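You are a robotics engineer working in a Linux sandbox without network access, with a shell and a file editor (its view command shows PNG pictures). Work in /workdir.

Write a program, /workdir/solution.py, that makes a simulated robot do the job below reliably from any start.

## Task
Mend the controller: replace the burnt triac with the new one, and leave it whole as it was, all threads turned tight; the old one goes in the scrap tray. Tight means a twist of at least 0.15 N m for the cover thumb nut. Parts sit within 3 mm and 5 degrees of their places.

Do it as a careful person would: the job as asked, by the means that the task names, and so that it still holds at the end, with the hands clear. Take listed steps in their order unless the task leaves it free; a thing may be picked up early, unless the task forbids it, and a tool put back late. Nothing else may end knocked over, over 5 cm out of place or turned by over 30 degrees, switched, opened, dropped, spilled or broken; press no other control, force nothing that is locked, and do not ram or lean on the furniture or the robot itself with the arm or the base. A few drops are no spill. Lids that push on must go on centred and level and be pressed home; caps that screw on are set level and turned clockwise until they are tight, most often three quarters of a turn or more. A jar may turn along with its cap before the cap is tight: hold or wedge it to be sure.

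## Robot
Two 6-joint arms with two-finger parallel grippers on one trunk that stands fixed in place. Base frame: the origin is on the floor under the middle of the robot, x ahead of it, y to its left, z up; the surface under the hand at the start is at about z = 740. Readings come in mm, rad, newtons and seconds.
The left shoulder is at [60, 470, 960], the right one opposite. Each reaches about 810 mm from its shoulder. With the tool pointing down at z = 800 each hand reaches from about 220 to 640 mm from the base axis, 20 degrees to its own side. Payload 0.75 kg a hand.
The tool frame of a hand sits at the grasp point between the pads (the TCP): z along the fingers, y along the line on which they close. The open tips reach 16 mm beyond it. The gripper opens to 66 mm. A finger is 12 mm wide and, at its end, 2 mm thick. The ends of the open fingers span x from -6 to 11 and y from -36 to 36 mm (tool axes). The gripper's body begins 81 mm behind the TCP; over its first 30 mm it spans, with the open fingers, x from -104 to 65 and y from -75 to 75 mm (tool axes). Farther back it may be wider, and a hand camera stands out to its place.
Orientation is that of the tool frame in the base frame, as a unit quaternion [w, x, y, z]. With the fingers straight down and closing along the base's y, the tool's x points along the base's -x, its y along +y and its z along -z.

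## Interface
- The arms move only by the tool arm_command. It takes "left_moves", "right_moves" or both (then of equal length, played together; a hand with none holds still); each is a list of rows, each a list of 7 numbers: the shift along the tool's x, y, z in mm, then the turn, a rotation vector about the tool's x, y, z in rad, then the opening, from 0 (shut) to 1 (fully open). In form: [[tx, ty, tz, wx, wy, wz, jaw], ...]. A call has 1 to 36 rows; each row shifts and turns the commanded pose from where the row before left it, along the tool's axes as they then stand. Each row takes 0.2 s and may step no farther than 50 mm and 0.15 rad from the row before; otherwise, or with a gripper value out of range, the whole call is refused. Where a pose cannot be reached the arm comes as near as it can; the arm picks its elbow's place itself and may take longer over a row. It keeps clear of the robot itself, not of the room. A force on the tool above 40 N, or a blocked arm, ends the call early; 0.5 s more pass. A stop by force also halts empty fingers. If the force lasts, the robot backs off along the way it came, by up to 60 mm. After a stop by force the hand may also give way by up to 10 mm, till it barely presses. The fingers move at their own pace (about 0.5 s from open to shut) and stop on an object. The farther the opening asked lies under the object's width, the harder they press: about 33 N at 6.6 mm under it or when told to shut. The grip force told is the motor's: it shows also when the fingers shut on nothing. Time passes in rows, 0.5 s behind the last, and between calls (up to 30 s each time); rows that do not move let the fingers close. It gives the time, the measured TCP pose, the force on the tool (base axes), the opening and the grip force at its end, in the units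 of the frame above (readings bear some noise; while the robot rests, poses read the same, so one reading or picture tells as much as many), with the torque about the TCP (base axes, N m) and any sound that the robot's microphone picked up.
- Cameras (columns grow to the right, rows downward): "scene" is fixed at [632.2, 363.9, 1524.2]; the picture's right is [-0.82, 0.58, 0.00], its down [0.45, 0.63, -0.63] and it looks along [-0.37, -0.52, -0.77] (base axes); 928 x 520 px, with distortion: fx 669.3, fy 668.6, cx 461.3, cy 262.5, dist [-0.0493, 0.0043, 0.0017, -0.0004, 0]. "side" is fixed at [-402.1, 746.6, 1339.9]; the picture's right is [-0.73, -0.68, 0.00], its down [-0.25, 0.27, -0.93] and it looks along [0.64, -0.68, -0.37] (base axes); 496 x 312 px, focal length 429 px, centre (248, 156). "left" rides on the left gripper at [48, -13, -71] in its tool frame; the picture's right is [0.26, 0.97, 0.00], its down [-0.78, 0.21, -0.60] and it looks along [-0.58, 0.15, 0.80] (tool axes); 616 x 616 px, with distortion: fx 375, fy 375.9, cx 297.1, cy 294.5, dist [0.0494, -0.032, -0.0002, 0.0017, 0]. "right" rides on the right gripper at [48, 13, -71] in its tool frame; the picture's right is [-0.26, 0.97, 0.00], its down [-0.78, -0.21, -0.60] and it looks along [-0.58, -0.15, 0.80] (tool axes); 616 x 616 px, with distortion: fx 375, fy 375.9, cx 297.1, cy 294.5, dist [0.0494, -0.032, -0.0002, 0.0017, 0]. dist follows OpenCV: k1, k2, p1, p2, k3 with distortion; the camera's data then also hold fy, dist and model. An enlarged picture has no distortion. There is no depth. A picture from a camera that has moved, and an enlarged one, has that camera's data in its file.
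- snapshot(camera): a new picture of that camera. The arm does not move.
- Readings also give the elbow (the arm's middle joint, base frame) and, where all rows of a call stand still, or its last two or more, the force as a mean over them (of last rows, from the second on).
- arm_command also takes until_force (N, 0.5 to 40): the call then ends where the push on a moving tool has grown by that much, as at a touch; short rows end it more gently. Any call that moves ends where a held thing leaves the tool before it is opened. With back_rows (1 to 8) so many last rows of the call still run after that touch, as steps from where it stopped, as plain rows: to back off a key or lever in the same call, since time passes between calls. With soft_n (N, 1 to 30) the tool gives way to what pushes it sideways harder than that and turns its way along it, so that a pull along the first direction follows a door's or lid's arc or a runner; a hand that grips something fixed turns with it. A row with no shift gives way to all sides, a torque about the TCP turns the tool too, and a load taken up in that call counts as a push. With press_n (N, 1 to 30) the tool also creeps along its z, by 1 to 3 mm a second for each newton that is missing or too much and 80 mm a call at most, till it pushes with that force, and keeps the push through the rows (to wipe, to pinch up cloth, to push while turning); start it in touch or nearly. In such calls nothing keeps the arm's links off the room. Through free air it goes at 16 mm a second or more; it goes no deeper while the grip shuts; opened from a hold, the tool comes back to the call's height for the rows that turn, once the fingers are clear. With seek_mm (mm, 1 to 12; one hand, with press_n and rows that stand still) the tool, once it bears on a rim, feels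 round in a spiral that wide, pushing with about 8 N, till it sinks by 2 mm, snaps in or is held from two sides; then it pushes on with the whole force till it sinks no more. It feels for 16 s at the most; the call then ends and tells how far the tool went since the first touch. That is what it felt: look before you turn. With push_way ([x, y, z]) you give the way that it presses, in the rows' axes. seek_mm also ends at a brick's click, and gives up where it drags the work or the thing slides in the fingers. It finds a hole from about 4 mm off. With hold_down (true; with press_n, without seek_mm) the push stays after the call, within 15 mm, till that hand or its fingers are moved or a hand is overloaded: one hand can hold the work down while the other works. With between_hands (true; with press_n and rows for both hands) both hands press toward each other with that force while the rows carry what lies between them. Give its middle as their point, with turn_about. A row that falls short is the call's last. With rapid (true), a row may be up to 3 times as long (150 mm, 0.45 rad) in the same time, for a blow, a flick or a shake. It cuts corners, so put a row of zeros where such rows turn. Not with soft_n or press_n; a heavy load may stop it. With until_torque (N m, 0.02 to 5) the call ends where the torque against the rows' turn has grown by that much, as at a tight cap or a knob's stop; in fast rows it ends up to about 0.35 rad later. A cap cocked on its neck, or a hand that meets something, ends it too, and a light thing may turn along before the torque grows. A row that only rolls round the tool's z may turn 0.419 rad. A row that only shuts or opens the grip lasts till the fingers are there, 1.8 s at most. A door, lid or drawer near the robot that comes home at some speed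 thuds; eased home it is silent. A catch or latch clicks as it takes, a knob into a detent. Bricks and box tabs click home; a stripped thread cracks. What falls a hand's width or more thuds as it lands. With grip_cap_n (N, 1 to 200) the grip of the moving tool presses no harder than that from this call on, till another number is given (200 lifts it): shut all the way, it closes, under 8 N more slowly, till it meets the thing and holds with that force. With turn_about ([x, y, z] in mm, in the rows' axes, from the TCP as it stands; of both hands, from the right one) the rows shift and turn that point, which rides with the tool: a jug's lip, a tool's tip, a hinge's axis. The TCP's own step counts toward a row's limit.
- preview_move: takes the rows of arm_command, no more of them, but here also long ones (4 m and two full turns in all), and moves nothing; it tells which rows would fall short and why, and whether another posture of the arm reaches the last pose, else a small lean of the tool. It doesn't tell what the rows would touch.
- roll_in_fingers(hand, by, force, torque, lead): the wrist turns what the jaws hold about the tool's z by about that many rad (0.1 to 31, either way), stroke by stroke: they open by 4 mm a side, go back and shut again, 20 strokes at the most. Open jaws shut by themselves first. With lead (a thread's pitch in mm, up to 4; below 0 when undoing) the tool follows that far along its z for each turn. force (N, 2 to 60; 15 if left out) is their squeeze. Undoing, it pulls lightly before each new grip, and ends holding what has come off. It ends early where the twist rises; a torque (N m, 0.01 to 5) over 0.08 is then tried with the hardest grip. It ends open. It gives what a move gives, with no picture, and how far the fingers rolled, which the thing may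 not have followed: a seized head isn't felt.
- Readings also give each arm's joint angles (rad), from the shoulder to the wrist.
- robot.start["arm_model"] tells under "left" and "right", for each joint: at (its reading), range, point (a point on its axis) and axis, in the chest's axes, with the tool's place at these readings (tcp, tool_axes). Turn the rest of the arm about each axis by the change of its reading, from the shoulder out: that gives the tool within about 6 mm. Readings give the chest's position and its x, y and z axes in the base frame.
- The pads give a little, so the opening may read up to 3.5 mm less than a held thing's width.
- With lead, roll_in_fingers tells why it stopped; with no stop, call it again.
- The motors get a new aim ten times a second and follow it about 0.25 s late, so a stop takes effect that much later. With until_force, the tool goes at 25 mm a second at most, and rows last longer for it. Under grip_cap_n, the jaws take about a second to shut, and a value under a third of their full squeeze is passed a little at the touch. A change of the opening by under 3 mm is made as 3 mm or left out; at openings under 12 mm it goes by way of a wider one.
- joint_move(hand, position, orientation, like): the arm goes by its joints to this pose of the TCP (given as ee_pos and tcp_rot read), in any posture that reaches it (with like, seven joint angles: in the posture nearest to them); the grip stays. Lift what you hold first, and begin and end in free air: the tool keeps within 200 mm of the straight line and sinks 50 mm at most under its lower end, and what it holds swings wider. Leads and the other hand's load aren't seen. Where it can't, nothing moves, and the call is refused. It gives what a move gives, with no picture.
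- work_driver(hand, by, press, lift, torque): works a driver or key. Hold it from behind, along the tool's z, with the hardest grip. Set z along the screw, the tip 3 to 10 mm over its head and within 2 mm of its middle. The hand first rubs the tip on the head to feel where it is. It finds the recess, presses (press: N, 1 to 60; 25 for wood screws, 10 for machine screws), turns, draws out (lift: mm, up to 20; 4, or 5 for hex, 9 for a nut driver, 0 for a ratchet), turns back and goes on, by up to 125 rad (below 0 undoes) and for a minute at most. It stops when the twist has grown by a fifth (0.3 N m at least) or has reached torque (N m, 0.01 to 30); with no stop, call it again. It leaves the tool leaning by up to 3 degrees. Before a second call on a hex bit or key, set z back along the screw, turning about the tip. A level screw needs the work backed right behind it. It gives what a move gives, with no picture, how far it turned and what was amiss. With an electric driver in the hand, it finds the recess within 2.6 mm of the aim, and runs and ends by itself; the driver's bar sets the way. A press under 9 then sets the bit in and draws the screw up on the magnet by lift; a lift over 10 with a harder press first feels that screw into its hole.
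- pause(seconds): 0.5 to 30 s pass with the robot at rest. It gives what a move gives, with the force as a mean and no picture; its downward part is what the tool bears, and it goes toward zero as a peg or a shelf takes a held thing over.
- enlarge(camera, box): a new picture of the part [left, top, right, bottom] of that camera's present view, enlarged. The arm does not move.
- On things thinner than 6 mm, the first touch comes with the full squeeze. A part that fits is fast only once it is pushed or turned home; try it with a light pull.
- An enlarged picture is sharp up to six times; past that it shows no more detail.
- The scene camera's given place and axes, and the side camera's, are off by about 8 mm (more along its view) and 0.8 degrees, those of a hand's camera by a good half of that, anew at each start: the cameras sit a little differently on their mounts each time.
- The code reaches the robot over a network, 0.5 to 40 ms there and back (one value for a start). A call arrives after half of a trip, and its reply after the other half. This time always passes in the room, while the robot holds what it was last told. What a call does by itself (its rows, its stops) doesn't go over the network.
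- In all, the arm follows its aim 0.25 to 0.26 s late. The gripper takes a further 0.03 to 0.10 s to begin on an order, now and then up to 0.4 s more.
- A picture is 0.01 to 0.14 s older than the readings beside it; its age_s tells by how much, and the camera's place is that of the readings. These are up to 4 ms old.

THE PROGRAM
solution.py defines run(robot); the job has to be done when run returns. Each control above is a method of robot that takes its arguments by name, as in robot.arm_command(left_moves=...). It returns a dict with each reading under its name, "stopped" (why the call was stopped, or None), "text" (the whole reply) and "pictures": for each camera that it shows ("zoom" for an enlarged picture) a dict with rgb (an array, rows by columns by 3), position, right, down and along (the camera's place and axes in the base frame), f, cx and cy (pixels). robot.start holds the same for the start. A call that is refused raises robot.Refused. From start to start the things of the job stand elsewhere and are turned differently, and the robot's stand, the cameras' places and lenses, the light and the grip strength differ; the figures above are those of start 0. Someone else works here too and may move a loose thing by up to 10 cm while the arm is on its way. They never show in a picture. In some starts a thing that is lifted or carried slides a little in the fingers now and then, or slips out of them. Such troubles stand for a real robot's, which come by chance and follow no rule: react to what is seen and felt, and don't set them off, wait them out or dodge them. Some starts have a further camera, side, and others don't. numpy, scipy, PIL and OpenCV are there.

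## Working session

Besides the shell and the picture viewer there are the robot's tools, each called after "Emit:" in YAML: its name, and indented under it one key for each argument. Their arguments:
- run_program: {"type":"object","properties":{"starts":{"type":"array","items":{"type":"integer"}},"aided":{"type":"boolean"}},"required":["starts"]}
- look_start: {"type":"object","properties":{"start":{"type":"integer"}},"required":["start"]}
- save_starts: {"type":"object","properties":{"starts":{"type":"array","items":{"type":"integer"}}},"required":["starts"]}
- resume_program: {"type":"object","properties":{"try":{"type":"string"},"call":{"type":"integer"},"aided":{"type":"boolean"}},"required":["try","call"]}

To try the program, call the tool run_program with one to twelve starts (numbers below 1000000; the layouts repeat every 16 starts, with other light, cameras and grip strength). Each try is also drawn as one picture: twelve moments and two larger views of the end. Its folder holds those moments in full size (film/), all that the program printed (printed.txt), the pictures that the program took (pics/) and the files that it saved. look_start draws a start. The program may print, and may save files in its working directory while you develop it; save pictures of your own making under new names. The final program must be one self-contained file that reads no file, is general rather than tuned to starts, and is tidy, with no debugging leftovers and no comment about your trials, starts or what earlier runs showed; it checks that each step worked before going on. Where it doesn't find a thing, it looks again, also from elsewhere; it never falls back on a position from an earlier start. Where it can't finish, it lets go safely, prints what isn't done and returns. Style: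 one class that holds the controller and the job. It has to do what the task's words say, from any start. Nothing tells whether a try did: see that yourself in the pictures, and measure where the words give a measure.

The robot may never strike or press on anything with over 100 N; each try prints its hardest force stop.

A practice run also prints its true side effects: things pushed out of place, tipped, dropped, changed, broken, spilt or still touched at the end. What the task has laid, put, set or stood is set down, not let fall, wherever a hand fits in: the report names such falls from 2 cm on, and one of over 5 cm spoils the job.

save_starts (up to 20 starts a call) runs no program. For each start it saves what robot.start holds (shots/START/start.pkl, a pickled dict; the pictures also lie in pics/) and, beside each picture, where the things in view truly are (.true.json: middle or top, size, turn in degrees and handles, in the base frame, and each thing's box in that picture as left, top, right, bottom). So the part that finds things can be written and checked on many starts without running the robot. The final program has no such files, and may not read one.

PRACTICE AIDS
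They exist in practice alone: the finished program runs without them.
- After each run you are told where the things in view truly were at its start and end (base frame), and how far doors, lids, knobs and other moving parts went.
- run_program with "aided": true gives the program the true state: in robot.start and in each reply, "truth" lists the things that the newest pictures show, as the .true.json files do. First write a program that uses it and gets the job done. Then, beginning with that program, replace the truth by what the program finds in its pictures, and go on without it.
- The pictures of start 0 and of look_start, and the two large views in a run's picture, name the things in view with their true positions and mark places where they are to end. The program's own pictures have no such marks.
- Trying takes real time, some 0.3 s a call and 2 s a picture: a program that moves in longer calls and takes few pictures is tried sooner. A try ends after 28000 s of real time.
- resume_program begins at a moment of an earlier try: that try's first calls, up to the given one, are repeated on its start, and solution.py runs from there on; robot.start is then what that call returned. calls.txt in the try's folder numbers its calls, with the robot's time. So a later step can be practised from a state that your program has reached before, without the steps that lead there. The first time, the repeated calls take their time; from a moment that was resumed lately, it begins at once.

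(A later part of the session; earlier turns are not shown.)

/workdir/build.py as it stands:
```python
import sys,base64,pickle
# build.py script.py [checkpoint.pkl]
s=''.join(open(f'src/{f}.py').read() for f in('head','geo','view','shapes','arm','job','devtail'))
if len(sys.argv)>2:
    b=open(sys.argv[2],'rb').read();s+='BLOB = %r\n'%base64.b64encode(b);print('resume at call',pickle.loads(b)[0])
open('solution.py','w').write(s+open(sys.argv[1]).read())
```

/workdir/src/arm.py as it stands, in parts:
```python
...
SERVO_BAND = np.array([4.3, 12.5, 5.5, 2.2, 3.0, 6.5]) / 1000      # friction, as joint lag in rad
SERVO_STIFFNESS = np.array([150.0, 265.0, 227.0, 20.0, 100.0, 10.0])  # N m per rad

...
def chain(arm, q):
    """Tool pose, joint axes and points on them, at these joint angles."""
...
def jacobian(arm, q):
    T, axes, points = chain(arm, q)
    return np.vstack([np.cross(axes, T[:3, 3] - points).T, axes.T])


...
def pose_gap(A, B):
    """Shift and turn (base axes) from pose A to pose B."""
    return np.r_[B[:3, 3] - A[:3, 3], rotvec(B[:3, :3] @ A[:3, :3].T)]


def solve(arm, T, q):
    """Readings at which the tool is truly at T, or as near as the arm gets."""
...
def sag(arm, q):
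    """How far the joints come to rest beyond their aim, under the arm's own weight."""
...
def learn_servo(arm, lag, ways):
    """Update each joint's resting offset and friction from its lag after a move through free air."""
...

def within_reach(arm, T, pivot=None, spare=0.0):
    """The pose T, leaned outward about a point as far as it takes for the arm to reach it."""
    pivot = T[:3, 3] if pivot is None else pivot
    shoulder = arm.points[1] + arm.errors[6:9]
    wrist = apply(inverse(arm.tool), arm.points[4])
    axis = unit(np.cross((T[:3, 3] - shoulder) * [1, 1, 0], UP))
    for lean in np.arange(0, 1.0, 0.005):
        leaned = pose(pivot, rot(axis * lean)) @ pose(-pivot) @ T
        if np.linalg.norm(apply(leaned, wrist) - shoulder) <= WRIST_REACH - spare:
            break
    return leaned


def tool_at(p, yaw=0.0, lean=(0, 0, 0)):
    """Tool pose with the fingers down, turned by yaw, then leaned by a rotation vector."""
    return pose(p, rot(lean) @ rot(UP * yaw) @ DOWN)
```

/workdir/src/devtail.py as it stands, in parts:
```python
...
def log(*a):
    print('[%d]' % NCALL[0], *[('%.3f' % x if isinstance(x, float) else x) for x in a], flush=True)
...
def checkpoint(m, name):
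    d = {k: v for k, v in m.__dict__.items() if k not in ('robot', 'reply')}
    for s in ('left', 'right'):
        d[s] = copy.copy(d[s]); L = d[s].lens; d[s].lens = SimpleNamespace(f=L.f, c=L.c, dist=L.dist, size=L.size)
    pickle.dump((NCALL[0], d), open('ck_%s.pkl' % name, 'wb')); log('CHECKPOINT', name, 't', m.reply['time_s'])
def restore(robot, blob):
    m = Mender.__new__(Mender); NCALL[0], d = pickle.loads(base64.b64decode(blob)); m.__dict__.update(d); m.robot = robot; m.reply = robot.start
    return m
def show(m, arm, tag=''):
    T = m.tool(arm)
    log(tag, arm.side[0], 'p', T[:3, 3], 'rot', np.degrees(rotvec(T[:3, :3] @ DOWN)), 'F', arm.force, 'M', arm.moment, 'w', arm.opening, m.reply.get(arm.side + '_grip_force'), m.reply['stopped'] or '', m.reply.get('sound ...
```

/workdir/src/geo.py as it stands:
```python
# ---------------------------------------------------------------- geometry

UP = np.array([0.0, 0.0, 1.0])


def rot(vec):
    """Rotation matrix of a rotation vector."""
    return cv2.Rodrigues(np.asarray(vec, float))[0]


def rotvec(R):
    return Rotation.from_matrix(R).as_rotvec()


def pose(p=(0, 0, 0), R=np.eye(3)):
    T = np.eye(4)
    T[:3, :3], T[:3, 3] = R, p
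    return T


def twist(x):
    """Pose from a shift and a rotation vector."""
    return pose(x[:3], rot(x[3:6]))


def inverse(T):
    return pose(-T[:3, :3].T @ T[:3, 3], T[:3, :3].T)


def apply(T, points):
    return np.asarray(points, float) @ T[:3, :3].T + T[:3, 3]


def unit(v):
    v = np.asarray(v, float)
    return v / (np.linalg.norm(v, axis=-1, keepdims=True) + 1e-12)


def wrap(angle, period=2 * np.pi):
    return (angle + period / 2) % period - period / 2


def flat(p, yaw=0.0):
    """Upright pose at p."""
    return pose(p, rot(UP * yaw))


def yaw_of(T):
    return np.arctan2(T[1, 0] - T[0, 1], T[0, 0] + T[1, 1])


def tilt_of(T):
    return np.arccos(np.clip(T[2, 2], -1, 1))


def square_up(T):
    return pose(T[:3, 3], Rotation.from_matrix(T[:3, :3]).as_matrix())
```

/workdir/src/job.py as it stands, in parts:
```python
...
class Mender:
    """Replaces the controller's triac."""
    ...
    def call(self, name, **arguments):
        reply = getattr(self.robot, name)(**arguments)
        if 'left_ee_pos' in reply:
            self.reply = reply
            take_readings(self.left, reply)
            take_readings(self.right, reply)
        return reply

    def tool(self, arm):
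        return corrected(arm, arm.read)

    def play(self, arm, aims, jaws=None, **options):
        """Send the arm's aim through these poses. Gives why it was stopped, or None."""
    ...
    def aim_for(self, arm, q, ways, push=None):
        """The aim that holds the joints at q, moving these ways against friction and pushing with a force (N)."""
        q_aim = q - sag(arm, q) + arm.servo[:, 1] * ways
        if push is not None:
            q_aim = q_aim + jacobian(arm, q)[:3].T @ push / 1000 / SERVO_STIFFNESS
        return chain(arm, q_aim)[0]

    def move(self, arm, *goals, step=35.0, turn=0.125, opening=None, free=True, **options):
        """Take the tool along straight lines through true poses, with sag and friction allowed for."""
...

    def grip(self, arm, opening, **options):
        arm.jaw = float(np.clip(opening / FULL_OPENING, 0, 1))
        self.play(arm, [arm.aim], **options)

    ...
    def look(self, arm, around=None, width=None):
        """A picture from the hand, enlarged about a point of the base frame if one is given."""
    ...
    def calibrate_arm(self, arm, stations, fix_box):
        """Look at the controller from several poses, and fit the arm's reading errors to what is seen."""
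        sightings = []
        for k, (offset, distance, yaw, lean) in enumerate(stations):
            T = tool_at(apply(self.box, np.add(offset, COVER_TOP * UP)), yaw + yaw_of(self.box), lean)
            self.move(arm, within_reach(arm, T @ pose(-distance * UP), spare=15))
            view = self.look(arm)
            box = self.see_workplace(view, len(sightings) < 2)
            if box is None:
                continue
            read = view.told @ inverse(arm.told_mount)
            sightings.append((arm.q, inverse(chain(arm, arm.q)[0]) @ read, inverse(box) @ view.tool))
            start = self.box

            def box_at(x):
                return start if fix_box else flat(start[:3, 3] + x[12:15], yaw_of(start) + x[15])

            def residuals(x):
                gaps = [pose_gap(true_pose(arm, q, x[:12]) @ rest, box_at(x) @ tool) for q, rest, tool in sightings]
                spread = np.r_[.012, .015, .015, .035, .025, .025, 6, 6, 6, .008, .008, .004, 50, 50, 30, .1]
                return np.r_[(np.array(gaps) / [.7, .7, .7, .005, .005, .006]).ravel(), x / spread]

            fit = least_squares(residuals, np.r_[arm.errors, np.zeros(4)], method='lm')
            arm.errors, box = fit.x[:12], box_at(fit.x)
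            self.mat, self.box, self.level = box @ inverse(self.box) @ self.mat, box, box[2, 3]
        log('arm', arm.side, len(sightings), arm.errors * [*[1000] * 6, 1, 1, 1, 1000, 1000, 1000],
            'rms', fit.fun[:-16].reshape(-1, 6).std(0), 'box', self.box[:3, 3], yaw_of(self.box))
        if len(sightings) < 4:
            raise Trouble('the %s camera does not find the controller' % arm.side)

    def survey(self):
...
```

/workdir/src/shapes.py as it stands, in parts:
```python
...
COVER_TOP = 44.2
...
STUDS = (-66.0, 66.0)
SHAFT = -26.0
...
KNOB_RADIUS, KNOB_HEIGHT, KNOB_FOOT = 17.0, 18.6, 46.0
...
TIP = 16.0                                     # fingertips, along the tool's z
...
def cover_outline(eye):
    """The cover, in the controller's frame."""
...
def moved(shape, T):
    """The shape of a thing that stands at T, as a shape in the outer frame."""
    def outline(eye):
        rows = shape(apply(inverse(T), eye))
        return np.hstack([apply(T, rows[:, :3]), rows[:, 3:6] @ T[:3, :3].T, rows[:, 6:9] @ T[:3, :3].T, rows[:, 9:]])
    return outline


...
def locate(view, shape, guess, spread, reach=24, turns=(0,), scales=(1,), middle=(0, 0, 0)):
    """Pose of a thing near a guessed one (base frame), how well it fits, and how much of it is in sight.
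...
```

```bash
cd /workdir && python3 - <<'E'
import re
s=open('src/geo.py').read()
s=s.replace('''def square_up(T):''','''def minimise(residuals, x, rounds=6):
    """Least squares by Gauss-Newton steps: the parameters and their residuals."""
    x = np.array(x, float)
    for _ in range(rounds):
        r = residuals(x)
        J = np.array([(residuals(x + step) - r) / 1e-5 for step in np.eye(len(x)) * 1e-5]).T
        x = x - np.linalg.lstsq(J, r, rcond=None)[0]
    return x, residuals(x)


def square_up(T):''')
open('src/geo.py','w').write(s)
s=open('src/job.py').read()
s=s.replace('''            fit = least_squares(residuals, np.r_[arm.errors, np.zeros(4)], method='lm')
            arm.errors, box = fit.x[:12], box_at(fit.x)''','''            x, left = minimise(residuals, np.r_[arm.errors, np.zeros(4)], 3)
            arm.errors, box = x[:12], box_at(x)''').replace("fit.fun[:-16]","left[:-16]")
s=s.replace('''    def grip(self''','''    def settle(self, arm, goal, point=(0, 0, 0), within=0.5, tries=5, height=0.6):
        """Bring a point of the tool precisely to where it is at the goal, by the joints that do it best."""
        goal = within_reach(arm, goal, apply(goal, point), -3)
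        weight = np.array([1, 1, height, 45, 45, 45])
        for attempt in range(tries + 1):
            gap = pose_gap(self.tool(arm) @ pose(point), goal @ pose(point)) * weight
            log('settle', gap / weight * [1, 1, 1, 1000, 1000, 1000])
            if attempt == tries or (np.hypot(*gap[:2]) < within and np.linalg.norm(gap[2:]) < 2.5 * within):
                break
            change = best_change(arm, gap, weight * [2, 2, 1, 1, 1, 1], weight, point)
            if not change.any():
                break
            q, ways = arm.q + change, np.sign(change)
            self.play(arm, [self.aim_for(arm, (arm.q + q) / 2, ways), self.aim_for(arm, q, ways)])
            log('   dq', change * 1000, 'err', (arm.q - q) * 1000)
            learn_servo(arm, arm.q - q, ways)
        return np.hypot(*gap[:2])

    def grip(self''')
open('src/job.py','w').write(s)
s=open('src/arm.py').read()
s=s.replace('''def within_reach(''','''def best_change(arm, gap, weight, unweight, point):
    """Joint changes that close a small gap, leaving out the joints whose scatter would do more harm than good."""
    T, axes, points = chain(arm, arm.q)
    J = np.vstack([np.cross(axes, apply(T, point) - points).T, axes.T]) * weight[:, None]
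    gap = gap / unweight * weight
    options = []
    for bits in range(64):
        used = (bits >> np.arange(6)) % 2 > 0
        change = np.zeros(6)
        change[used] = np.linalg.solve(J[:, used].T @ J[:, used] + 100 * np.eye(used.sum()), J[:, used].T @ gap)
        options.append((np.sum((gap - J @ change) ** 2) + np.sum((J * SERVO_SCATTER * used) ** 2), change))
    return min(options, key=lambda option: option[0])[1]


def within_reach(''')
s=s.replace('''SERVO_STIFFNESS =''','''SERVO_SCATTER = np.array([1.0, 2.0, 2.0, 1.0, 1.2, 2.5]) / 1000
SERVO_STIFFNESS =''')
open('src/arm.py','w').write(s)
E
cat > e6.py <<'E'
def run(robot):
    m = Mender(robot)
    m.survey()
    log(m.right.servo.T * 1000, m.left.servo.T * 1000)
    checkpoint(m, 'survey')
    a = m.right
    log(robot.preview_move(right_moves=[[0,0,0,0,0,0,1]]))
    log(robot.preview_move(right_moves=[[0,0,1000,0,0,0,1]]))
    rng = np.random.default_rng(0)
    for k in range(8):
        T = tool_at(apply(m.box, [rng.uniform(-60,0), rng.uniform(-100,50), 100]), rng.uniform(-1,1))
        m.move(a, T @ pose(-30*UP), T)
        m.settle(a, T)
        log('--')
    q0=a.q.copy()
    for k in range(30):
        m.play(a,[a.aim]); 
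        if k%5==4: log((a.q-q0)*1000)
E
python3 build.py e6.py
```

```text
(no output)
```

Emit:
run_program:
  starts: [0]

```text
start 0: the program ran to its end; ended at 97 s after 97 calls; force stops 0; side effects: none; picture: runs/009_start0/film.png
truly, at the start (base frame, mm): cream cover middle [444.0, -97.0, 790.0], turned -90.0 degrees; triac middle [312.0, 59.0, 759.0], turned 140.0 degrees; cover thumb nut middle [444.0, -31.0, 801.0], turned -90.0 degrees; cover thumb nut middle [444.0, -163.0, 801.0], turned -90.0 degrees; black controller knob middle [444.0, -123.0, 807.0], turned -90.0 degrees; scrap tray top [412.0, 108.0, 755.0], turned -8.0 degrees; scrap tray middle [412.0, 108.0, 760.0], turned -8.0 degrees; controller housing middle [444.0, -97.0, 781.0], turned -90.0 degrees; green project board middle [399.0, -97.0, 751.0], turned -90.0 degrees; controller leaflet middle [648.0, -118.0, 873.0], turned -90.0 degrees
truly, at the end (base frame, mm): cream cover middle [444.0, -97.0, 790.0], turned -90.0 degrees; triac middle [312.0, 59.0, 759.0], turned 140.0 degrees; cover thumb nut middle [444.0, -31.0, 801.0], turned -90.0 degrees; cover thumb nut middle [444.0, -163.0, 801.0], turned -90.0 degrees; black controller knob middle [444.0, -123.0, 807.0], turned -90.0 degrees; scrap tray top [412.0, 108.0, 755.0], turned -8.0 degrees; controller housing middle [444.0, -97.0, 781.0], turned -90.0 degrees; green project board middle [399.0, -97.0, 751.0], turned -90.0 degrees; scrap tray middle [412.0, 108.0, 760.0], turned -8.0 degrees; controller leaflet middle [648.0, -118.0, 873.0], turned -90.0 degrees; blue t-shirt middle [603.0, 434.0, 786.0], its own corners (two of the hem, then the upper outer ends) [[561.0, 336.0,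 742.0], [579.0, 368.0, 741.0], [642.0, 337.0, 770.0], [629.0, 338.0, 744.0]], the middle of its top edge [624.0, 493.0, 819.0], 12% lying open
    dq [0.   0.   0.   3.08 2.86 0.  ] err [ 0.    0.    0.   -1.08  0.14  0.  ]
[46] settle [-0.19  0.33 -0.23  6.72  4.36 -1.21]
[46] --
[47] settle [ 0.25  0.08 -0.25 -0.56  0.84 -2.05]
[47] --
[48] settle [-0.67  0.53 -1.68 -1.75  1.28  1.91]
[49]    dq [ 0.    2.43  0.    4.33  0.   -2.82] err [ 0.   -0.43  4.   -2.33 -3.    0.82]
[49] settle [-0.06  0.51  0.14 -0.98 -2.21  0.35]
[50]    dq [ 0.    0.    0.    2.01 -1.56  0.  ] err [ 0.    0.    0.    2.99 -0.44  0.  ]
[50] settle [ 0.44 -0.29  0.25 -5.81 -4.27  1.55]
[51]    dq [ 0.    0.    0.   -2.74  0.    0.  ] err [ 0.    0.    0.    1.74 -3.    0.  ]
[51] settle [-0.35 -0.69  0.14 -7.26 -1.47  1.32]
[52]    dq [ 0.    0.    0.   -1.32  3.71  0.  ] err [ 0.    0.    0.   -0.68 -0.71  0.  ]
[52] settle [-0.15  0.21  0.04 -3.76 -2.19  0.83]
[52] --
[53] settle [-0.22  0.78  1.15  4.28 -1.61 -4.76]
[54]    dq [ 0.   -2.47  0.    4.26  0.    2.64] err [ 0.    2.47  0.   -1.26  0.   -2.64]
[54] settle [ 0.19  0.29  1.16  2.11 -3.17 -3.4 ]
[54] --
[55] settle [ 1.35 -0.85 -0.54 -0.23 -1.27 -5.09]
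[56]    dq [ 0.    0.    0.   -8.23  0.    7.34] err [ 0.    2.    2.    3.23 -2.   -0.34]
[56] settle [ 0.87 -0.38 -0.15  4.35  1.06  0.28]
[57]    dq [ 0.    0.    0.   -4.69 -1.41  0.  ] err [0.   0.   0.   1.69 0.41 0.  ]
[57] settle [ 0.08  0.22 -0.37  5.41  3.88 -0.69]
[57] --
[58] settle [ 0.06  0.53  0.17 -1.74  1.15 -0.96]
[59]    dq [ 0.    0.    0.    1.89 -1.99  0.  ] err [ 0.    3.    0.    4.11 -2.01  0.  ]
[59] settle [ 0.99 -0.28  1.3  -6.33 -1.87  1.66]
[60]    dq [ 0.   -3.41  0.   -4.96  0.    0.  ] err [ 1.   -3.59  0.   -4.04  0.    0.  ]
[60] settle [-0.74  0.13 -1.67 -5.34  8.8  -3.23]
[61]    dq [0.   3.83 0.   3.36 0.   0.  ] err [-1.    3.17  0.   -1.36  4.    0.  ]
[61] settle [ 0.05  1.12  2.07  0.98 -0.39 -1.41]
[62]    dq [ 0.   -4.27  0.    4.28 -1.56  0.  ] err [ 1.   -4.73  0.    0.72 -2.44  0.  ]
[62] settle [ -0.02  -0.75  -2.65 -11.27   5.87  -0.19]
[63]    dq [ 0.    5.41  0.   -2.95  0.    0.  ] err [-1.    1.59  0.   -4.05 -1.    0.  ]
[63] settle [-0.63  0.31  0.66 -2.57  5.91 -2.27]
[63] --
[64] settle [ 0.57  0.7   0.08 -1.71 -0.02 -5.98]
[65]    dq [ 0.    0.    0.    0.   -4.43  5.73] err [ 0.    0.    2.    2.   -0.57 -3.73]
[65] settle [ 0.27 -0.21  0.98 -5.17  0.63 -3.21]
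[65] --
[70] [ 0.  0.  0.  0. -2.  0.]
[75] [ 0.  0. -2.  0. -2.  0.]
[80] [ 0.  0. -2.  2. -2.  0.]
[85] [ 0.  0. -2.  2. -2.  0.]
[90] [ 0.  0. -3.  2. -2.  0.]
[95] [-2.  0. -3.  2. -2.  2.]
```

```bash
cd /workdir && head -45 runs/009_start0/printed.txt | cut -c1-600
```

```text
[6] camera left [-5.05 -0.93  3.79] [ 3.64  3.47 -3.13] [1.   0.97 1.   0.98]
[12] camera right [-2.8   2.05 -0.65] [0.1  0.34 3.37] [1.   0.97 1.   0.92]
[13] cover 0.910 0.950 [436.85 -96.1  745.72] 0.013
[13] cover 0.667 0.950 [436.88 -96.11 745.7 ] -3.127
[15] workplace [0.9  1.   1.   0.51] [-0.19  0.07 -0.  ]
[17] workplace [0.86 0.5  1.   0.55] [-0.09 -0.01 -0.  ]
[19] workplace [0.86 0.88 1.   0.18] [-0.19  0.04  0.  ]
[21] workplace [0.83 0.75 0.76 0.39] [-0.13  0.07 -0.  ]
[23] workplace [0.89 1.   0.85 0.32] [-0.22  0.02  0.  ]
[25] workplace [0.9  0.97 0.87 0.31] [-0.18  0.02  0.  ]
[27] workplace [0.92 0.62 1.   0.41] [-0.17  0.07 -0.  ]
[27] arm right 7 [  0.06  -6.64 -13.1  -29.13   1.53  13.77  -0.     0.     0.02  -0.49   8.94   0.01] rms [1.4  1.39 0.83 0.95 1.03 1.43] box [ 449.46 -100.53  753.28] 0.005
[30] workplace [0.91 1.   1.   0.47] [-0.05  0.03  0.  ]
[32] workplace [0.89 0.94 0.52 0.26] [ 0.01 -0.04 -0.  ]
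[34] workplace [0.87 0.94 0.78 0.36] [0.05 0.05 0.  ]
[36] workplace [0.87 1.   0.6  0.55] [-0.02 -0.   -0.  ]
[38] workplace [0.86 0.8  0.53 0.18] [-0.13  0.03  0.  ]
[38] arm left 5 [ -2.18  -5.35  -5.64  -6.78   6.92 -11.94   1.41  -5.72  -1.69   2.85   0.65   0.24] rms [0.65 1.08 0.68 0.72 0.72 1.14] box [ 449.46 -100.53  753.28] 0.005
[39] [[ 0.11 -1.49 -1.69  0.82 -1.32  0.69]
 [ 3.39 13.05 10.45  3.58  2.88  7.41]] [[-1.18 -2.   -5.75 -0.08  3.27 -0.42]
 [ 3.5  13.64  8.7   2.74  3.33  5.56]]
[39] CHECKPOINT survey t 38.600
[39] {'stopped': None, 'text': 'every row is in reach', 'every row is in reach': '', 'pictures': {}}
[39] {'stopped': None, 'text': 'right hand would fall short: row 1 (row 1: joint 2 at its end (1 is at the shoulder); short by 507.0 mm and 0.0 rad; no clear posture reaches the last pose from here)', 'right hand would fall short': 'row 1 (row 1: joint 2 at its end (1 is at the shoulder); short by 507.0 mm and 0.0 rad; no clear posture reaches the last pose from here)', 'pictures': {}}
[40] settle [ 1.33  0.81  1.74  2.07 -2.49  1.33]
[41]    dq [ 0.   -3.63  0.   -1.26 -5.61  0.  ] err [ 0.    3.63  2.   -3.74  1.61  0.  ]
[41] settle [ 1.03  1.29  2.13  4.2   1.94 -0.86]
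[42]    dq [ 0.   -4.39  0.    1.87 -5.5   0.  ] err [ 0.   -0.61  0.    2.13  3.5   0.  ]
[42] settle [ 0.64  0.31 -0.09 -3.07  4.95  0.92]
[43]    dq [ 0.    0.    0.    0.   -3.34  0.  ] err [0.   0.   0.   0.   2.34 0.  ]
[43] settle [ 0.14  0.01 -0.3  -3.71  5.71  0.92]
[43] --
[44] settle [  0.52  -0.08   1.09   5.25  -0.56 -10.47]
[45]    dq [ 0.   -2.3   0.   -2.34  0.   10.68] err [ 0.   -0.7   0.   -4.66 -2.    0.32]
[45] settle [-0.8  -0.08  0.05  5.61  7.71 -1.93]
[46]    dq [0.   0.   0.   3.08 2.86 0.  ] err [ 0.    0.    0.   -1.08  0.14  0.  ]
[46] settle [-0.19  0.33 -0.23  6.72  4.36 -1.21]
[46] --
[47] settle [ 0.25  0.08 -0.25 -0.56  0.84 -2.05]
[47] --
[48] settle [-0.67  0.53 -1.68 -1.75  1.28  1.91]
[49]    dq [ 0.    2.43  0.    4.33  0.   -2.82] err [ 0.   -0.43  4.   -2.33 -3.    0.82]
[49] settle [-0.06  0.51  0.14 -0.98 -2.21  0.35]
[50]    dq [ 0.    0.    0.    2.01 -1.56  0.  ] err [ 0.    0.    0.    2.99 -0.44  0.  ]
[50] settle [ 0.44 -0.29  0.25 -5.81 -4.27  1.55]
```

```bash
cd /workdir && python3 - <<'E'
s=open('src/job.py').read()
s=s.replace("""            log('settle', gap / weight * [1, 1, 1, 1000, 1000, 1000])\n""","").replace("""            log('   dq', change * 1000, 'err', (arm.q - q) * 1000)\n""","")
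s=s.replace("        return np.hypot(*gap[:2])\n","        log('settled', attempt, gap / weight * [1, 1, 1, 1000, 1000, 1000])\n        return np.hypot(*gap[:2])\n")
open('src/job.py','w').write(s)
E
cat > e7.py <<'E'
def run(robot):
    m = restore(robot, BLOB)
    a = m.right
    def above(z, y=SHAFT, yaw=np.pi/2): return tool_at(apply(m.box, [0, y, z]), yaw + yaw_of(m.box))
    m.move(a, above(130), opening=50)
    m.move(a, above(100))
    v = m.look(a)
    f = locate(v, closed_outline, m.box, [3,3,3,.01,.01,.02])
    log('box', f.fit, f.seen, pose_gap(m.box, f.pose))
    m.box = flat(apply(f.pose,[0,SHAFT,50]), yaw_of(f.pose)) @ pose([0,-SHAFT,-50])
    m.settle(a, above(100))
    m.move(a, above(66), step=12); show(m,a,'down')
    m.look(a)
    m.grip(a, 0); show(m,a,'gripped')
    log(m.reply['text'])
    m.look(a); m.call('snapshot', camera='scene')
    for z in (70,75,80,86,92):
        m.move(a, above(z), free=False); show(m,a,'up')
        m.look(a)
    m.call('snapshot', camera='scene')
E
python3 build.py e7.py runs/009_start0/ck_survey.pkl
```

```text
resume at call 39
```

Emit:
resume_program:
  try: "009_start0"
  call: 39

```text
start 0: the program ran to its end; ended at 51 s after 21 calls; force stops 0; side effects: mend knob is still touched; picture: runs/010_start0/film.png
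truly, at the start (base frame, mm): cream cover middle [444.0, -97.0, 790.0], turned -90.0 degrees; triac middle [312.0, 59.0, 759.0], turned 140.0 degrees; cover thumb nut middle [444.0, -31.0, 801.0], turned -90.0 degrees; cover thumb nut middle [444.0, -163.0, 801.0], turned -90.0 degrees; black controller knob middle [444.0, -123.0, 807.0], turned -90.0 degrees; scrap tray top [412.0, 108.0, 755.0], turned -8.0 degrees; scrap tray middle [412.0, 108.0, 760.0], turned -8.0 degrees; controller housing middle [444.0, -97.0, 781.0], turned -90.0 degrees; green project board middle [399.0, -97.0, 751.0], turned -90.0 degrees; controller leaflet middle [648.0, -118.0, 873.0], turned -90.0 degrees
truly, at the end (base frame, mm): cream cover middle [439.0, -103.0, 799.0], turned -92.0 degrees; triac middle [312.0, 59.0, 759.0], turned 140.0 degrees; cover thumb nut middle [442.0, -36.0, 802.0], turned -92.0 degrees; cover thumb nut middle [437.0, -167.0, 818.0], turned -92.0 degrees; black controller knob middle [438.0, -126.0, 819.0], turned -91.0 degrees; scrap tray top [412.0, 108.0, 755.0], turned -8.0 degrees; controller housing middle [439.0, -104.0, 790.0], turned -92.0 degrees; green project board middle [399.0, -97.0, 751.0], turned -90.0 degrees; controller leaflet middle [648.0, -118.0, 873.0], turned -90.0 degrees; scrap tray middle [412.0, 108.0, 760.0], turned -8.0 degrees; blue t-shirt middle [603.0, 434.0, 786.0], its own corners (two of the hem, then the upper outer ends) [[561.0, 336.0, 742.0], [579.0, 368.0, 741.0], [642.0, 337.0, 770.0], [629.0, 338.0, 744.0]], the middle of its top edge [624.0, 493.0, 819.0], 12% lying open
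[42] box 0.883 0.928 [-0.08 -0.69 -1.68 -0.   -0.   -0.  ]
[44] settled 2 [-0.49  0.04 -0.63  2.31  6.71  0.66]
[45] down r p [ 447.77 -126.39  817.8 ] rot [ 0.22  0.08 90.51] F [0.8 1.1 0.6] M [-0.08  0.   -0.05] w 50.000 0.000  
[47] gripped r p [ 449.98 -126.71  817.51] rot [ 0.19 -0.23 90.34] F [2.4 2.1 4.1] M [-0.06  0.17  0.06] w 32.400 33.300  
[47] time_s: 47.1
left_ee_pos: [325.9, 237.1, 1000.5]
left_tcp_rot: [-0.003, -0.003, 1.0, -0.003]
left_contact_force: [2.2, -1.2, -0.8]
left_mean force: [1.78, -1.73, 0.14]
left_moment: [-0.02, -0.01, 0.0]
left_grip_width: 65.9
left_grip_force: 0.1
left_joint angles: [0.714, 0.0, 0.0, 1.772, 0.012, 1.372, 0.716]
left_elbow: [104.9, 431.0, 1259.9]
right_ee_pos: [444.1, -125.9, 814.2]
right_tcp_rot: [0.004, 0.71, -0.704, -0.013]
right_contact_force: [2.4, 2.1, 4.1]
right_mean force: [2.1, 1.41, 2.66]
right_moment: [-0.06, 0.17, 0.06]
right_grip_width: 32.4
right_grip_force: 33.3
right_joint angles: [0.721, 0.738, 0.0, 1.271, 0.026, 1.141, -0.869]
right_elbow: [245.1, -307.1, 1142.0]
right joints allow a turn about the tool's z of: [3.84, -2.094]
chest position: [-0.1, -0.2, 959.8]
chest axes: [[1.0, 0.0, 0.0], [0.0, 1.0, -0.0001], [0.0, 0.0001, 1.0]]
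[50] up r p [ 448.19 -126.9   817.81] rot [ 0.11  0.22 89.87] F [ 1.1  2.3 -7.2] M [ 0.2   0.03 -0.08] w 32.400 32.700  
[52] up r p [ 446.12 -128.33  818.81] rot [-0.01  1.25 90.22] F [-0.7 -0.1 -7.5] M [-0.01  0.02 -0.08] w 32.400 33.600  
[54] up r p [ 445.61 -129.36  819.48] rot [ 0.14  1.68 90.06] F [ 0.5  0.6 -9.7] M [-0.05 -0.05 -0.04] w 32.400 33.100  
[56] up r p [ 444.91 -129.62  824.48] rot [ 0.2   1.81 90.03] F [ 0.7  0.4 -9.6] M [-0.05 -0.1   0.01] w 32.400 32.800  
[58] up r p [ 444.73 -129.79  829.5 ] rot [ 0.2   1.81 90.03] F [  0.3   0.5 -10.5] M [-0.07 -0.03 -0.02] w 32.400 33.500
```

View /workdir/runs/010_start0/film.png

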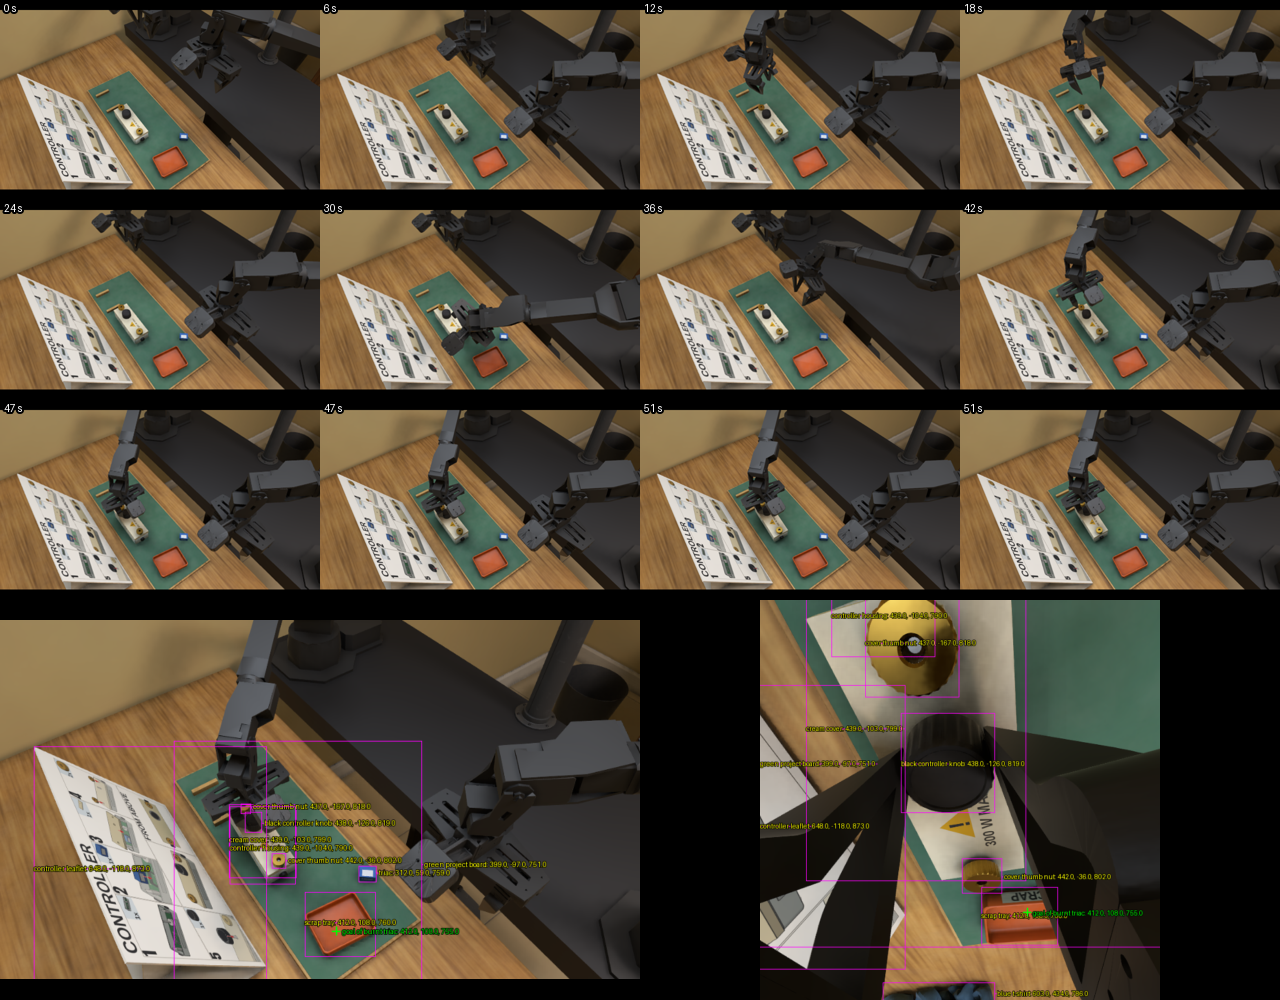

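```bash
cd /workdir && ls runs/010_start0/pics; tail -25 runs/010_start0/calls.txt | cut -c1-150
```

```text
050_right.json
050_right.png
054_right.json
054_right.png
057_right.json
057_right.png
058_scene.json
058_scene.png
060_right.json
060_right.png
062_right.json
062_right.png
064_right.json
064_right.png
066_right.json
066_right.png
068_right.json
068_right.png
069_scene.json
069_scene.png
36 33.6 s snapshot
37 36.1 s arm_command
38 36.1 s snapshot
39 38.6 s arm_command
40 41.7 s arm_command
41 42.6 s arm_command
42 42.6 s snapshot
43 43.6 s arm_command
44 44.5 s arm_command
45 45.6 s arm_command
46 45.6 s snapshot
47 47.1 s arm_command
48 47.1 s snapshot
49 47.1 s snapshot
50 47.9 s arm_command
51 47.9 s snapshot
52 48.6 s arm_command
53 48.6 s snapshot
54 49.4 s arm_command
55 49.4 s snapshot
56 50.1 s arm_command
57 50.1 s snapshot
58 50.9 s arm_command
59 50.9 s snapshot
60 50.9 s snapshot
```

```bash
cd /workdir
cat >> src/devtail.py <<'E'
def torques(m, arm, tag=''):
    qa = arm.q.copy()
    for _ in range(8):
        qa = qa + np.linalg.solve(jacobian(arm, qa), pose_gap(chain(arm, qa)[0], arm.aim))
    F = np.array(m.reply.get(arm.side + '_mean force', arm.force))
    tau = jacobian(arm, arm.q).T @ np.r_[F / 1000, arm.moment]
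    log(tag, 'lag', (arm.q - qa - sag(arm, arm.q)) * 1000, 'tau', tau, 'F', F)
E
cat > e8.py <<'E'
def run(robot):
    m = restore(robot, BLOB)
    a, b = m.right, m.left
    def at(p, yaw, lean): return m.box @ tool_at(p, yaw, lean)
    def left_at(z): return at([0, 12, z], np.pi/2, (-0.78, 0, 0)) @ pose([-8, 0, -TIP])
    def right_at(z): return at([0, SHAFT, z], -np.pi/2, (0.4, 0, 0)) @ pose([-3, 0, -TIP])
    m.move(b, left_at(130), opening=0); m.move(b, left_at(70))
    v = m.look(b)
    f = locate(v, closed_outline, m.box, [3,3,3,.01,.01,.02]); log('box', f.fit, f.seen, pose_gap(m.box, f.pose))
    m.move(b, left_at(52)); m.settle(b, left_at(52)); show(m, b, 'hover')
    q = solve(b, left_at(44), b.q); ways = np.sign(q - b.q)
    for F in (0, 4, 8, 14, 20, 26):
        m.play(b, [m.aim_for(b, q, ways, np.array([0, 0, -F]))] * 3); show(m, b, 'press %d' % F); torques(m, b)
    m.look(b)
    m.move(a, right_at(130), opening=48); log(m.reply['text'][-300:]); m.move(a, right_at(80))
    v = m.look(a)
    f = locate(v, closed_outline, m.box, [3,3,3,.01,.01,.02]); log('box', f.fit, f.seen, pose_gap(m.box, f.pose))
    m.box = flat(apply(f.pose,[0,SHAFT,50]), yaw_of(f.pose)) @ pose([0,-SHAFT,-50])
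    m.move(a, right_at(52), step=10); m.settle(a, right_at(52)); log(m.reply['text'][-300:])
    m.look(a); m.call('snapshot', camera='scene'); m.call('snapshot', camera='side')
    m.grip(a, 0); show(m,a,'gripped')
    checkpoint(m, 'knob')
    q = solve(a, pose([0,0,1]) @ m.tool(a), a.q); ways = np.sign(q - a.q)
    for F in (0, 3, 6, 9, 12, 15, 18, 22):
        m.play(a, [m.aim_for(a, q, ways, np.array([0, 0, F]))] * 3); show(m, a, 'pull %d' % F); torques(m, a)
        if m.tool(a)[2,3] > right_at(60)[2,3]: break
    show(m, b)
    m.look(a); m.call('snapshot', camera='scene')
E
python3 build.py e8.py runs/009_start0/ck_survey.pkl
```

```text
resume at call 39
```

Emit:
resume_program:
  try: "009_start0"
  call: 39

```text
start 0: the program ran to its end; ended at 73 s after 36 calls; force stops 0; side effects: mend cover is still touched; mend knob is still touched; picture: runs/011_start0/film.png
truly, at the start (base frame, mm): cream cover middle [444.0, -97.0, 790.0], turned -90.0 degrees; triac middle [312.0, 59.0, 759.0], turned 140.0 degrees; cover thumb nut middle [444.0, -31.0, 801.0], turned -90.0 degrees; cover thumb nut middle [444.0, -163.0, 801.0], turned -90.0 degrees; black controller knob middle [444.0, -123.0, 807.0], turned -90.0 degrees; scrap tray top [412.0, 108.0, 755.0], turned -8.0 degrees; scrap tray middle [412.0, 108.0, 760.0], turned -8.0 degrees; controller housing middle [444.0, -97.0, 781.0], turned -90.0 degrees; green project board middle [399.0, -97.0, 751.0], turned -90.0 degrees; controller leaflet middle [648.0, -118.0, 873.0], turned -90.0 degrees
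truly, at the end (base frame, mm): cream cover middle [444.0, -97.0, 790.0], turned -90.0 degrees; triac middle [312.0, 59.0, 759.0], turned 140.0 degrees; cover thumb nut middle [444.0, -31.0, 801.0], turned -90.0 degrees; cover thumb nut middle [444.0, -163.0, 801.0], turned -90.0 degrees; black controller knob middle [445.0, -122.0, 816.0], turned -91.0 degrees; scrap tray top [412.0, 108.0, 755.0], turned -8.0 degrees; controller housing middle [444.0, -97.0, 781.0], turned -90.0 degrees; green project board middle [399.0, -97.0, 751.0], turned -90.0 degrees; scrap tray middle [412.0, 108.0, 760.0], turned -8.0 degrees; controller leaflet middle [648.0, -118.0, 873.0], turned -90.0 degrees
, -0.2, 959.8]
chest axes: [[1.0, 0.0, 0.0005], [0.0, 1.0, 0.0], [-0.0005, 0.0, 1.0]]
[57] box 0.730 0.673 [ 1.62  0.21 -3.31 -0.   -0.01 -0.  ]
[62] settled 4 [0.24 0.06 0.52 1.33 2.16 1.42]
[62] 9
right_grip_force: 0.2
right_joint angles: [0.583, 0.613, 0.0, 1.581, 0.497, 0.785, 1.834]
right_elbow: [245.0, -348.0, 1170.9]
right joints allow a turn about the tool's z of: [1.222, -4.887]
chest position: [-0.5, -0.2, 959.8]
chest axes: [[1.0, 0.0, 0.0005], [0.0, 1.0, 0.0], [-0.0005, 0.0, 1.0]]
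[66] gripped r p [ 451.05 -135.07  815.31] rot [ 18.27  18.02 -88.67] F [ 1.  -0.5 -1.1] M [ 0.02  0.18 -0.08] w 32.400 33.100  
[66] CHECKPOINT knob t 65.000
[67] pull 0 r p [ 450.97 -134.96  815.33] rot [ 18.1   17.84 -89.05] F [ 1.7  1.5 -5.1] M [ 0.1   0.08 -0.02] w 32.400 33.000  
[67]  lag [-2.22 15.26 10.95 -1.92 -5.97  2.39] tau [-0.07  1.56  0.12  0.05 -0.39  0.05] F [ 2.17  1.74 -3.85]
[68] pull 3 r p [ 450.78 -134.85  815.45] rot [ 18.    17.84 -88.89] F [  2.7   3.6 -12.1] M [-0.08 -0.09 -0.08] w 32.400 33.000  
[68]  lag [ -0.22  21.01  14.75 -11.22  -4.41   2.4 ] tau [ 0.14  5.89  2.65 -0.54 -0.26  0.04] F [  1.59   1.95 -12.37]
[69] pull 6 r p [ 451.28 -134.36  820.11] rot [ 18.21  18.27 -88.99] F [-3.1 -3.7 -3.7] M [-0.03 -0.01  0.01] w 32.400 33.100  
[69]  lag [ -4.22  19.76  12.44 -14.52   9.14   2.4 ] tau [-0.76  2.23  2.39 -0.63  0.69 -0.01] F [-2.28 -3.97 -3.24]
[70] pull 9 r p [ 451.27 -134.26  820.51] rot [ 18.19  18.4  -89.05] F [-4.  -4.4 -5.8] M [-0.08  0.02  0.05] w 32.400 33.100  
[70]  lag [ -4.22  25.51  16.23 -20.82  10.7    2.4 ] tau [-0.85  3.52  3.45 -0.89  0.96 -0.04] F [-2.99 -4.93 -5.36]
[71] pull 12 r p [ 451.33 -134.51  821.85] rot [ 18.44  19.05 -89.38] F [-2.1 -5.1 -5.5] M [-0.19  0.09  0.08] w 32.400 32.500  
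[71]  lag [ -9.22  29.26  20.01 -15.13  15.25  -3.6 ] tau [-1.37  4.36  4.33 -1.24  1.22 -0.03] F [-3.39 -6.68 -6.45]
[72] pull 15 r p [ 451.51 -134.23  823.23] rot [ 18.44  19.3  -89.76] F [-3.9 -7.1 -6.5] M [-0.23  0.14  0.12] w 32.400 32.700  
[72]  lag [-11.22  33.03  23.79 -20.43  18.81   0.41] tau [-1.47  4.96  4.93 -1.41  1.43 -0.05] F [-3.91 -7.48 -7.27]
[73] pull 18 r p [ 451.81 -134.35  824.44] rot [ 18.6   19.56 -89.85] F [-4.3 -8.1 -7.3] M [-0.23  0.09  0.07] w 32.400 32.500  
[73]  lag [-11.22  35.79  27.55 -23.73  21.36   0.41] tau [-1.5   5.44  5.79 -1.56  1.76 -0.02] F [-5.57 -8.89 -7.75]
[73]  l p [451.16 -72.96 810.3 ] rot [-36.08  31.54  82.41] F [-0.3 -1.5 33.7] M [-0.4  -0.02  0.03] w 0.000 25.100
```

```bash
cd /workdir && grep -v '^right_\|^chest\|^right j' runs/011_start0/printed.txt | head -24 | cut -c1-200; ls runs/011_start0/pics | grep png
```

```text
[42] box 0.898 0.363 [-0.47 -1.28 -2.25 -0.   -0.   -0.01]
[47] settled 4 [-0.49  0.06 -0.56  0.43 -3.05  0.01]
[47] hover l p [449.82 -71.65 811.59] rot [-34.93  35.03  85.3 ] F [-0.5  0.6 -0.2] M [ 0.02 -0.08  0.01] w 0.000 25.100  
[48] press 0 l p [451.5  -73.18 810.5 ] rot [-35.83  35.28  85.22] F [-4.6  6.   8.8] M [-0.03 -0.03  0.03] w 0.000 25.300  
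[48]  lag [  1.87 -21.07 -16.08   2.04   6.19   8.55] tau [ 0.36 -4.43 -1.48  0.46  0.57 -0.  ] F [-3.86  4.34  8.01]
[49] press 4 l p [451.49 -73.38 810.4 ] rot [-35.72  35.33  85.19] F [-3.4  5.1 13.5] M [-0.08  0.06  0.02] w 0.000 25.000  
[49]  lag [  1.87 -28.95 -24.61  19.62   6.9    8.56] tau [ 0.27 -7.46 -2.96  0.91  0.63  0.06] F [-4.54  5.55 12.99]
[50] press 8 l p [451.5  -73.48 810.4 ] rot [-36.07  34.49  84.26] F [-0.8  0.4 15.3] M [-0.14  0.07 -0.02] w 0.000 25.300  
[50]  lag [  3.87 -40.81 -29.14  29.2   -0.4   -4.43] tau [ -0.01 -10.58  -5.84   1.5   -0.39   0.04] F [-0.65  0.97 16.29]
[51] press 14 l p [451.42 -73.58 810.31] rot [-36.11  33.97  84.  ] F [ 0.7 -1.  22.8] M [-0.22  0.08 -0.02] w 0.000 25.500  
[51]  lag [  6.87 -57.6  -38.94  44.58  -5.34  -0.41] tau [  0.42 -14.84  -8.57   2.2   -0.79   0.05] F [-0.26 -0.68 22.37]
[52] press 20 l p [451.31 -73.58 810.3 ] rot [-36.11  33.09  83.57] F [-0.9 -1.7 28.4] M [-0.31  0.06 -0.02] w 0.000 25.600  
[52]  lag [  8.87 -73.39 -46.73  55.96 -12.28  -0.39] tau [  0.75 -19.14 -11.42   2.86  -1.33   0.03] F [ 0.54 -2.64 28.34]
[53] press 26 l p [451.32 -73.6  810.31] rot [-36.07  32.83  83.13] F [ 0.3 -3.6 34.2] M [-0.38  0.13  0.05] w 0.000 25.200  
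[53]  lag [ 10.87 -88.19 -56.52  78.33 -14.23  -4.37] tau [  1.   -23.68 -14.06   3.61  -1.61   0.14] F [ 0.34 -3.18 35.2 ]
[55] 9
[57] box 0.730 0.673 [ 1.62  0.21 -3.31 -0.   -0.01 -0.  ]
[62] settled 4 [0.24 0.06 0.52 1.33 2.16 1.42]
[62] 9
[66] gripped r p [ 451.05 -135.07  815.31] rot [ 18.27  18.02 -88.67] F [ 1.  -0.5 -1.1] M [ 0.02  0.18 -0.08] w 32.400 33.100  
[66] CHECKPOINT knob t 65.000
[67] pull 0 r p [ 450.97 -134.96  815.33] rot [ 18.1   17.84 -89.05] F [ 1.7  1.5 -5.1] M [ 0.1   0.08 -0.02] w 32.400 33.000  
[67]  lag [-2.22 15.26 10.95 -1.92 -5.97  2.39] tau [-0.07  1.56  0.12  0.05 -0.39  0.05] F [ 2.17  1.74 -3.85]
[68] pull 3 r p [ 450.78 -134.85  815.45] rot [ 18.    17.84 -88.89] F [  2.7   3.6 -12.1] M [-0.08 -0.09 -0.08] w 32.400 33.000  
051_left.png
065_left.png
069_right.png
075_right.png
076_scene.png
077_side.png
087_right.png
088_scene.png
```

View /workdir/runs/011_start0/film.png

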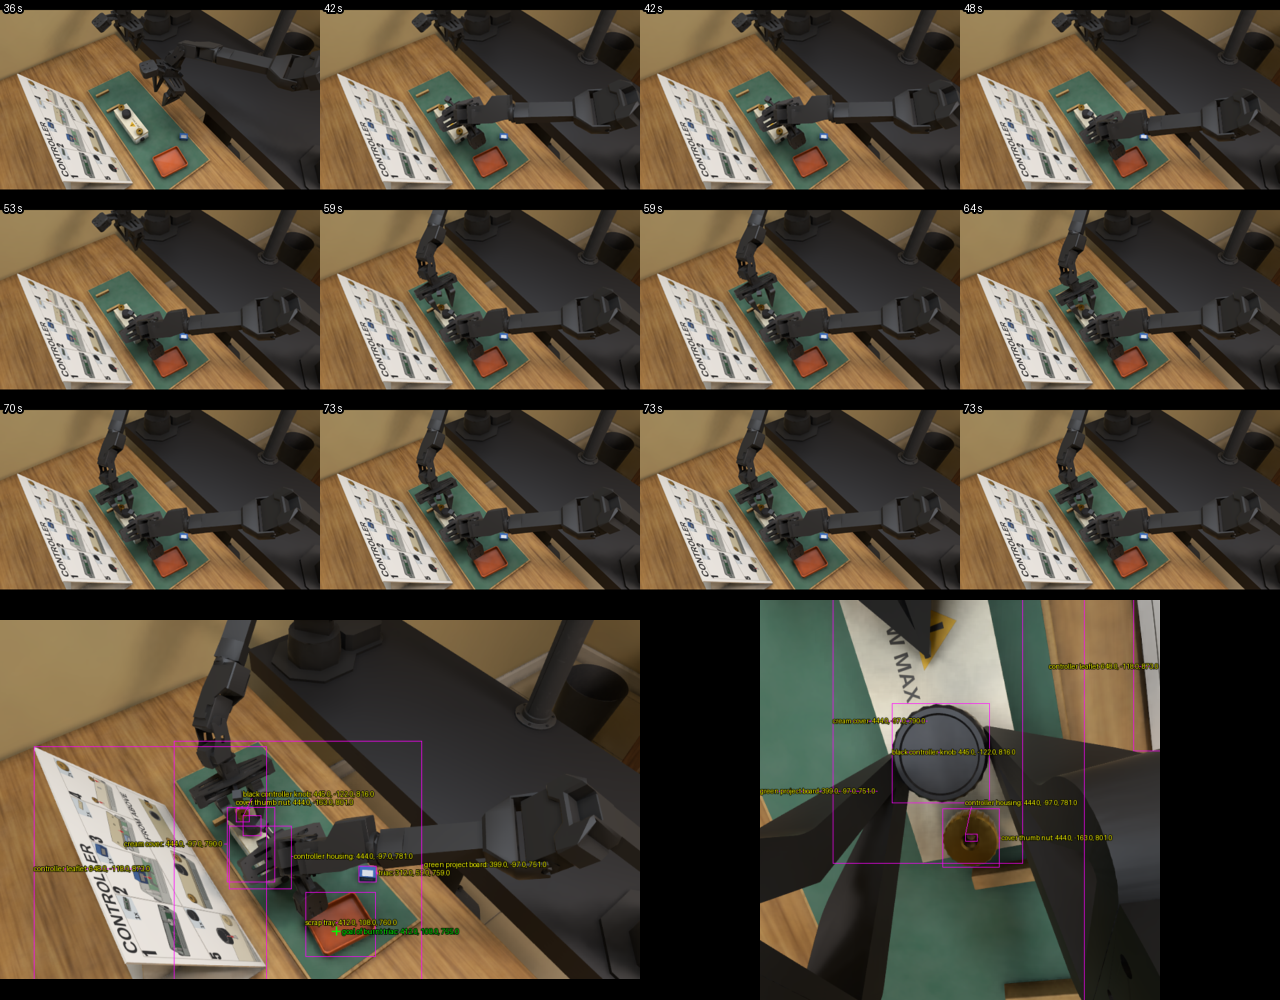

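```bash
cd /workdir && sed -i 's/np.array(\[150.0, 265.0, 227.0, 20.0, 100.0, 10.0\])/np.array([150.0, 260.0, 260.0, 46.0, 95.0, 15.0])/' src/arm.py
cat > e9.py <<'E'
def run(robot):
    m = restore(robot, BLOB)
    a, b = m.right, m.left
    def at(p, yaw, lean=(0,0,0)): return m.box @ tool_at(p, yaw, lean)
    def left_at(z): return at([0, 12, z], np.pi/2, (-0.78, 0, 0)) @ pose([-8, 0, -TIP])
    held = inverse(m.tool(a)) @ m.box @ pose([0, SHAFT, KNOB_FOOT])
    def knob_at(p): return m.box @ pose(p) @ inverse(held)
    q = solve(a, pose([0,0,1]) @ m.tool(a), a.q); ways = np.sign(q - a.q)
    for F in (0, 3, 6, 9, 12, 15, 18, 22):
        m.play(a, [m.aim_for(a, q, ways, np.array([0, 0, F]))] * 3); show(m, a, 'pull %d' % F)
        if m.tool(a)[2,3] > knob_at([0,SHAFT,KNOB_FOOT+3])[2,3]: break
    m.move(a, knob_at([0, SHAFT, 85]), step=10); show(m, a)
    m.move(b, left_at(60), left_at(130) , tool_at([330, 230, 1000]))
    m.move(a, knob_at([-95, -140, 85]), knob_at([-95, -140, 8])); m.settle(a, knob_at([-95, -140, 8]))
    m.look(a)
    q = solve(a, knob_at([-95, -140, -1]), a.q); ways = np.sign(q - a.q)
    for F in (0, 3):
        m.play(a, [m.aim_for(a, q, ways, np.array([0, 0, -F]))] * 3); show(m, a, 'set %d' % F); log(apply(inverse(m.box), (m.tool(a)@held)[:3,3]))
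    m.play(a, [m.aim_for(a, a.q, 0*ways)] * 2)
    m.grip(a, 48); m.move(a, knob_at([-95, -140, 90]))
    def nut_at(z, y=-66): return at([0, y, z + TIP], 0.5) @ pose([-2.5, 0, 0])
    m.move(a, nut_at(110), nut_at(85), opening=38)
    v = m.look(a)
    def shape(eye): return np.vstack([cover_outline(eye)] + [moved(nut_outline, pose([0, y, COVER_TOP]))(eye) for y in STUDS])
    f = locate(v, shape, m.box, [3,3,3,.01,.01,.02]); log('box', f.fit, f.seen, pose_gap(m.box, f.pose))
    m.box = flat(apply(f.pose,[0,-66,50]), yaw_of(f.pose)) @ pose([0,66,-50])
    m.move(a, nut_at(48), step=10); m.settle(a, nut_at(48)); m.look(a)
    checkpoint(m, 'nut')
    for k in range(4):
        r = m.call('roll_in_fingers', hand='right', by=-3.0, lead=-1.0, force=30); show(m, a, 'roll')
        log({k: v for k, v in r.items() if k[:5] not in ('left_', 'right', 'chest', 'text')})
        m.look(a)
E
python3 build.py e9.py runs/011_start0/ck_knob.pkl
```

```text
resume at call 66
```

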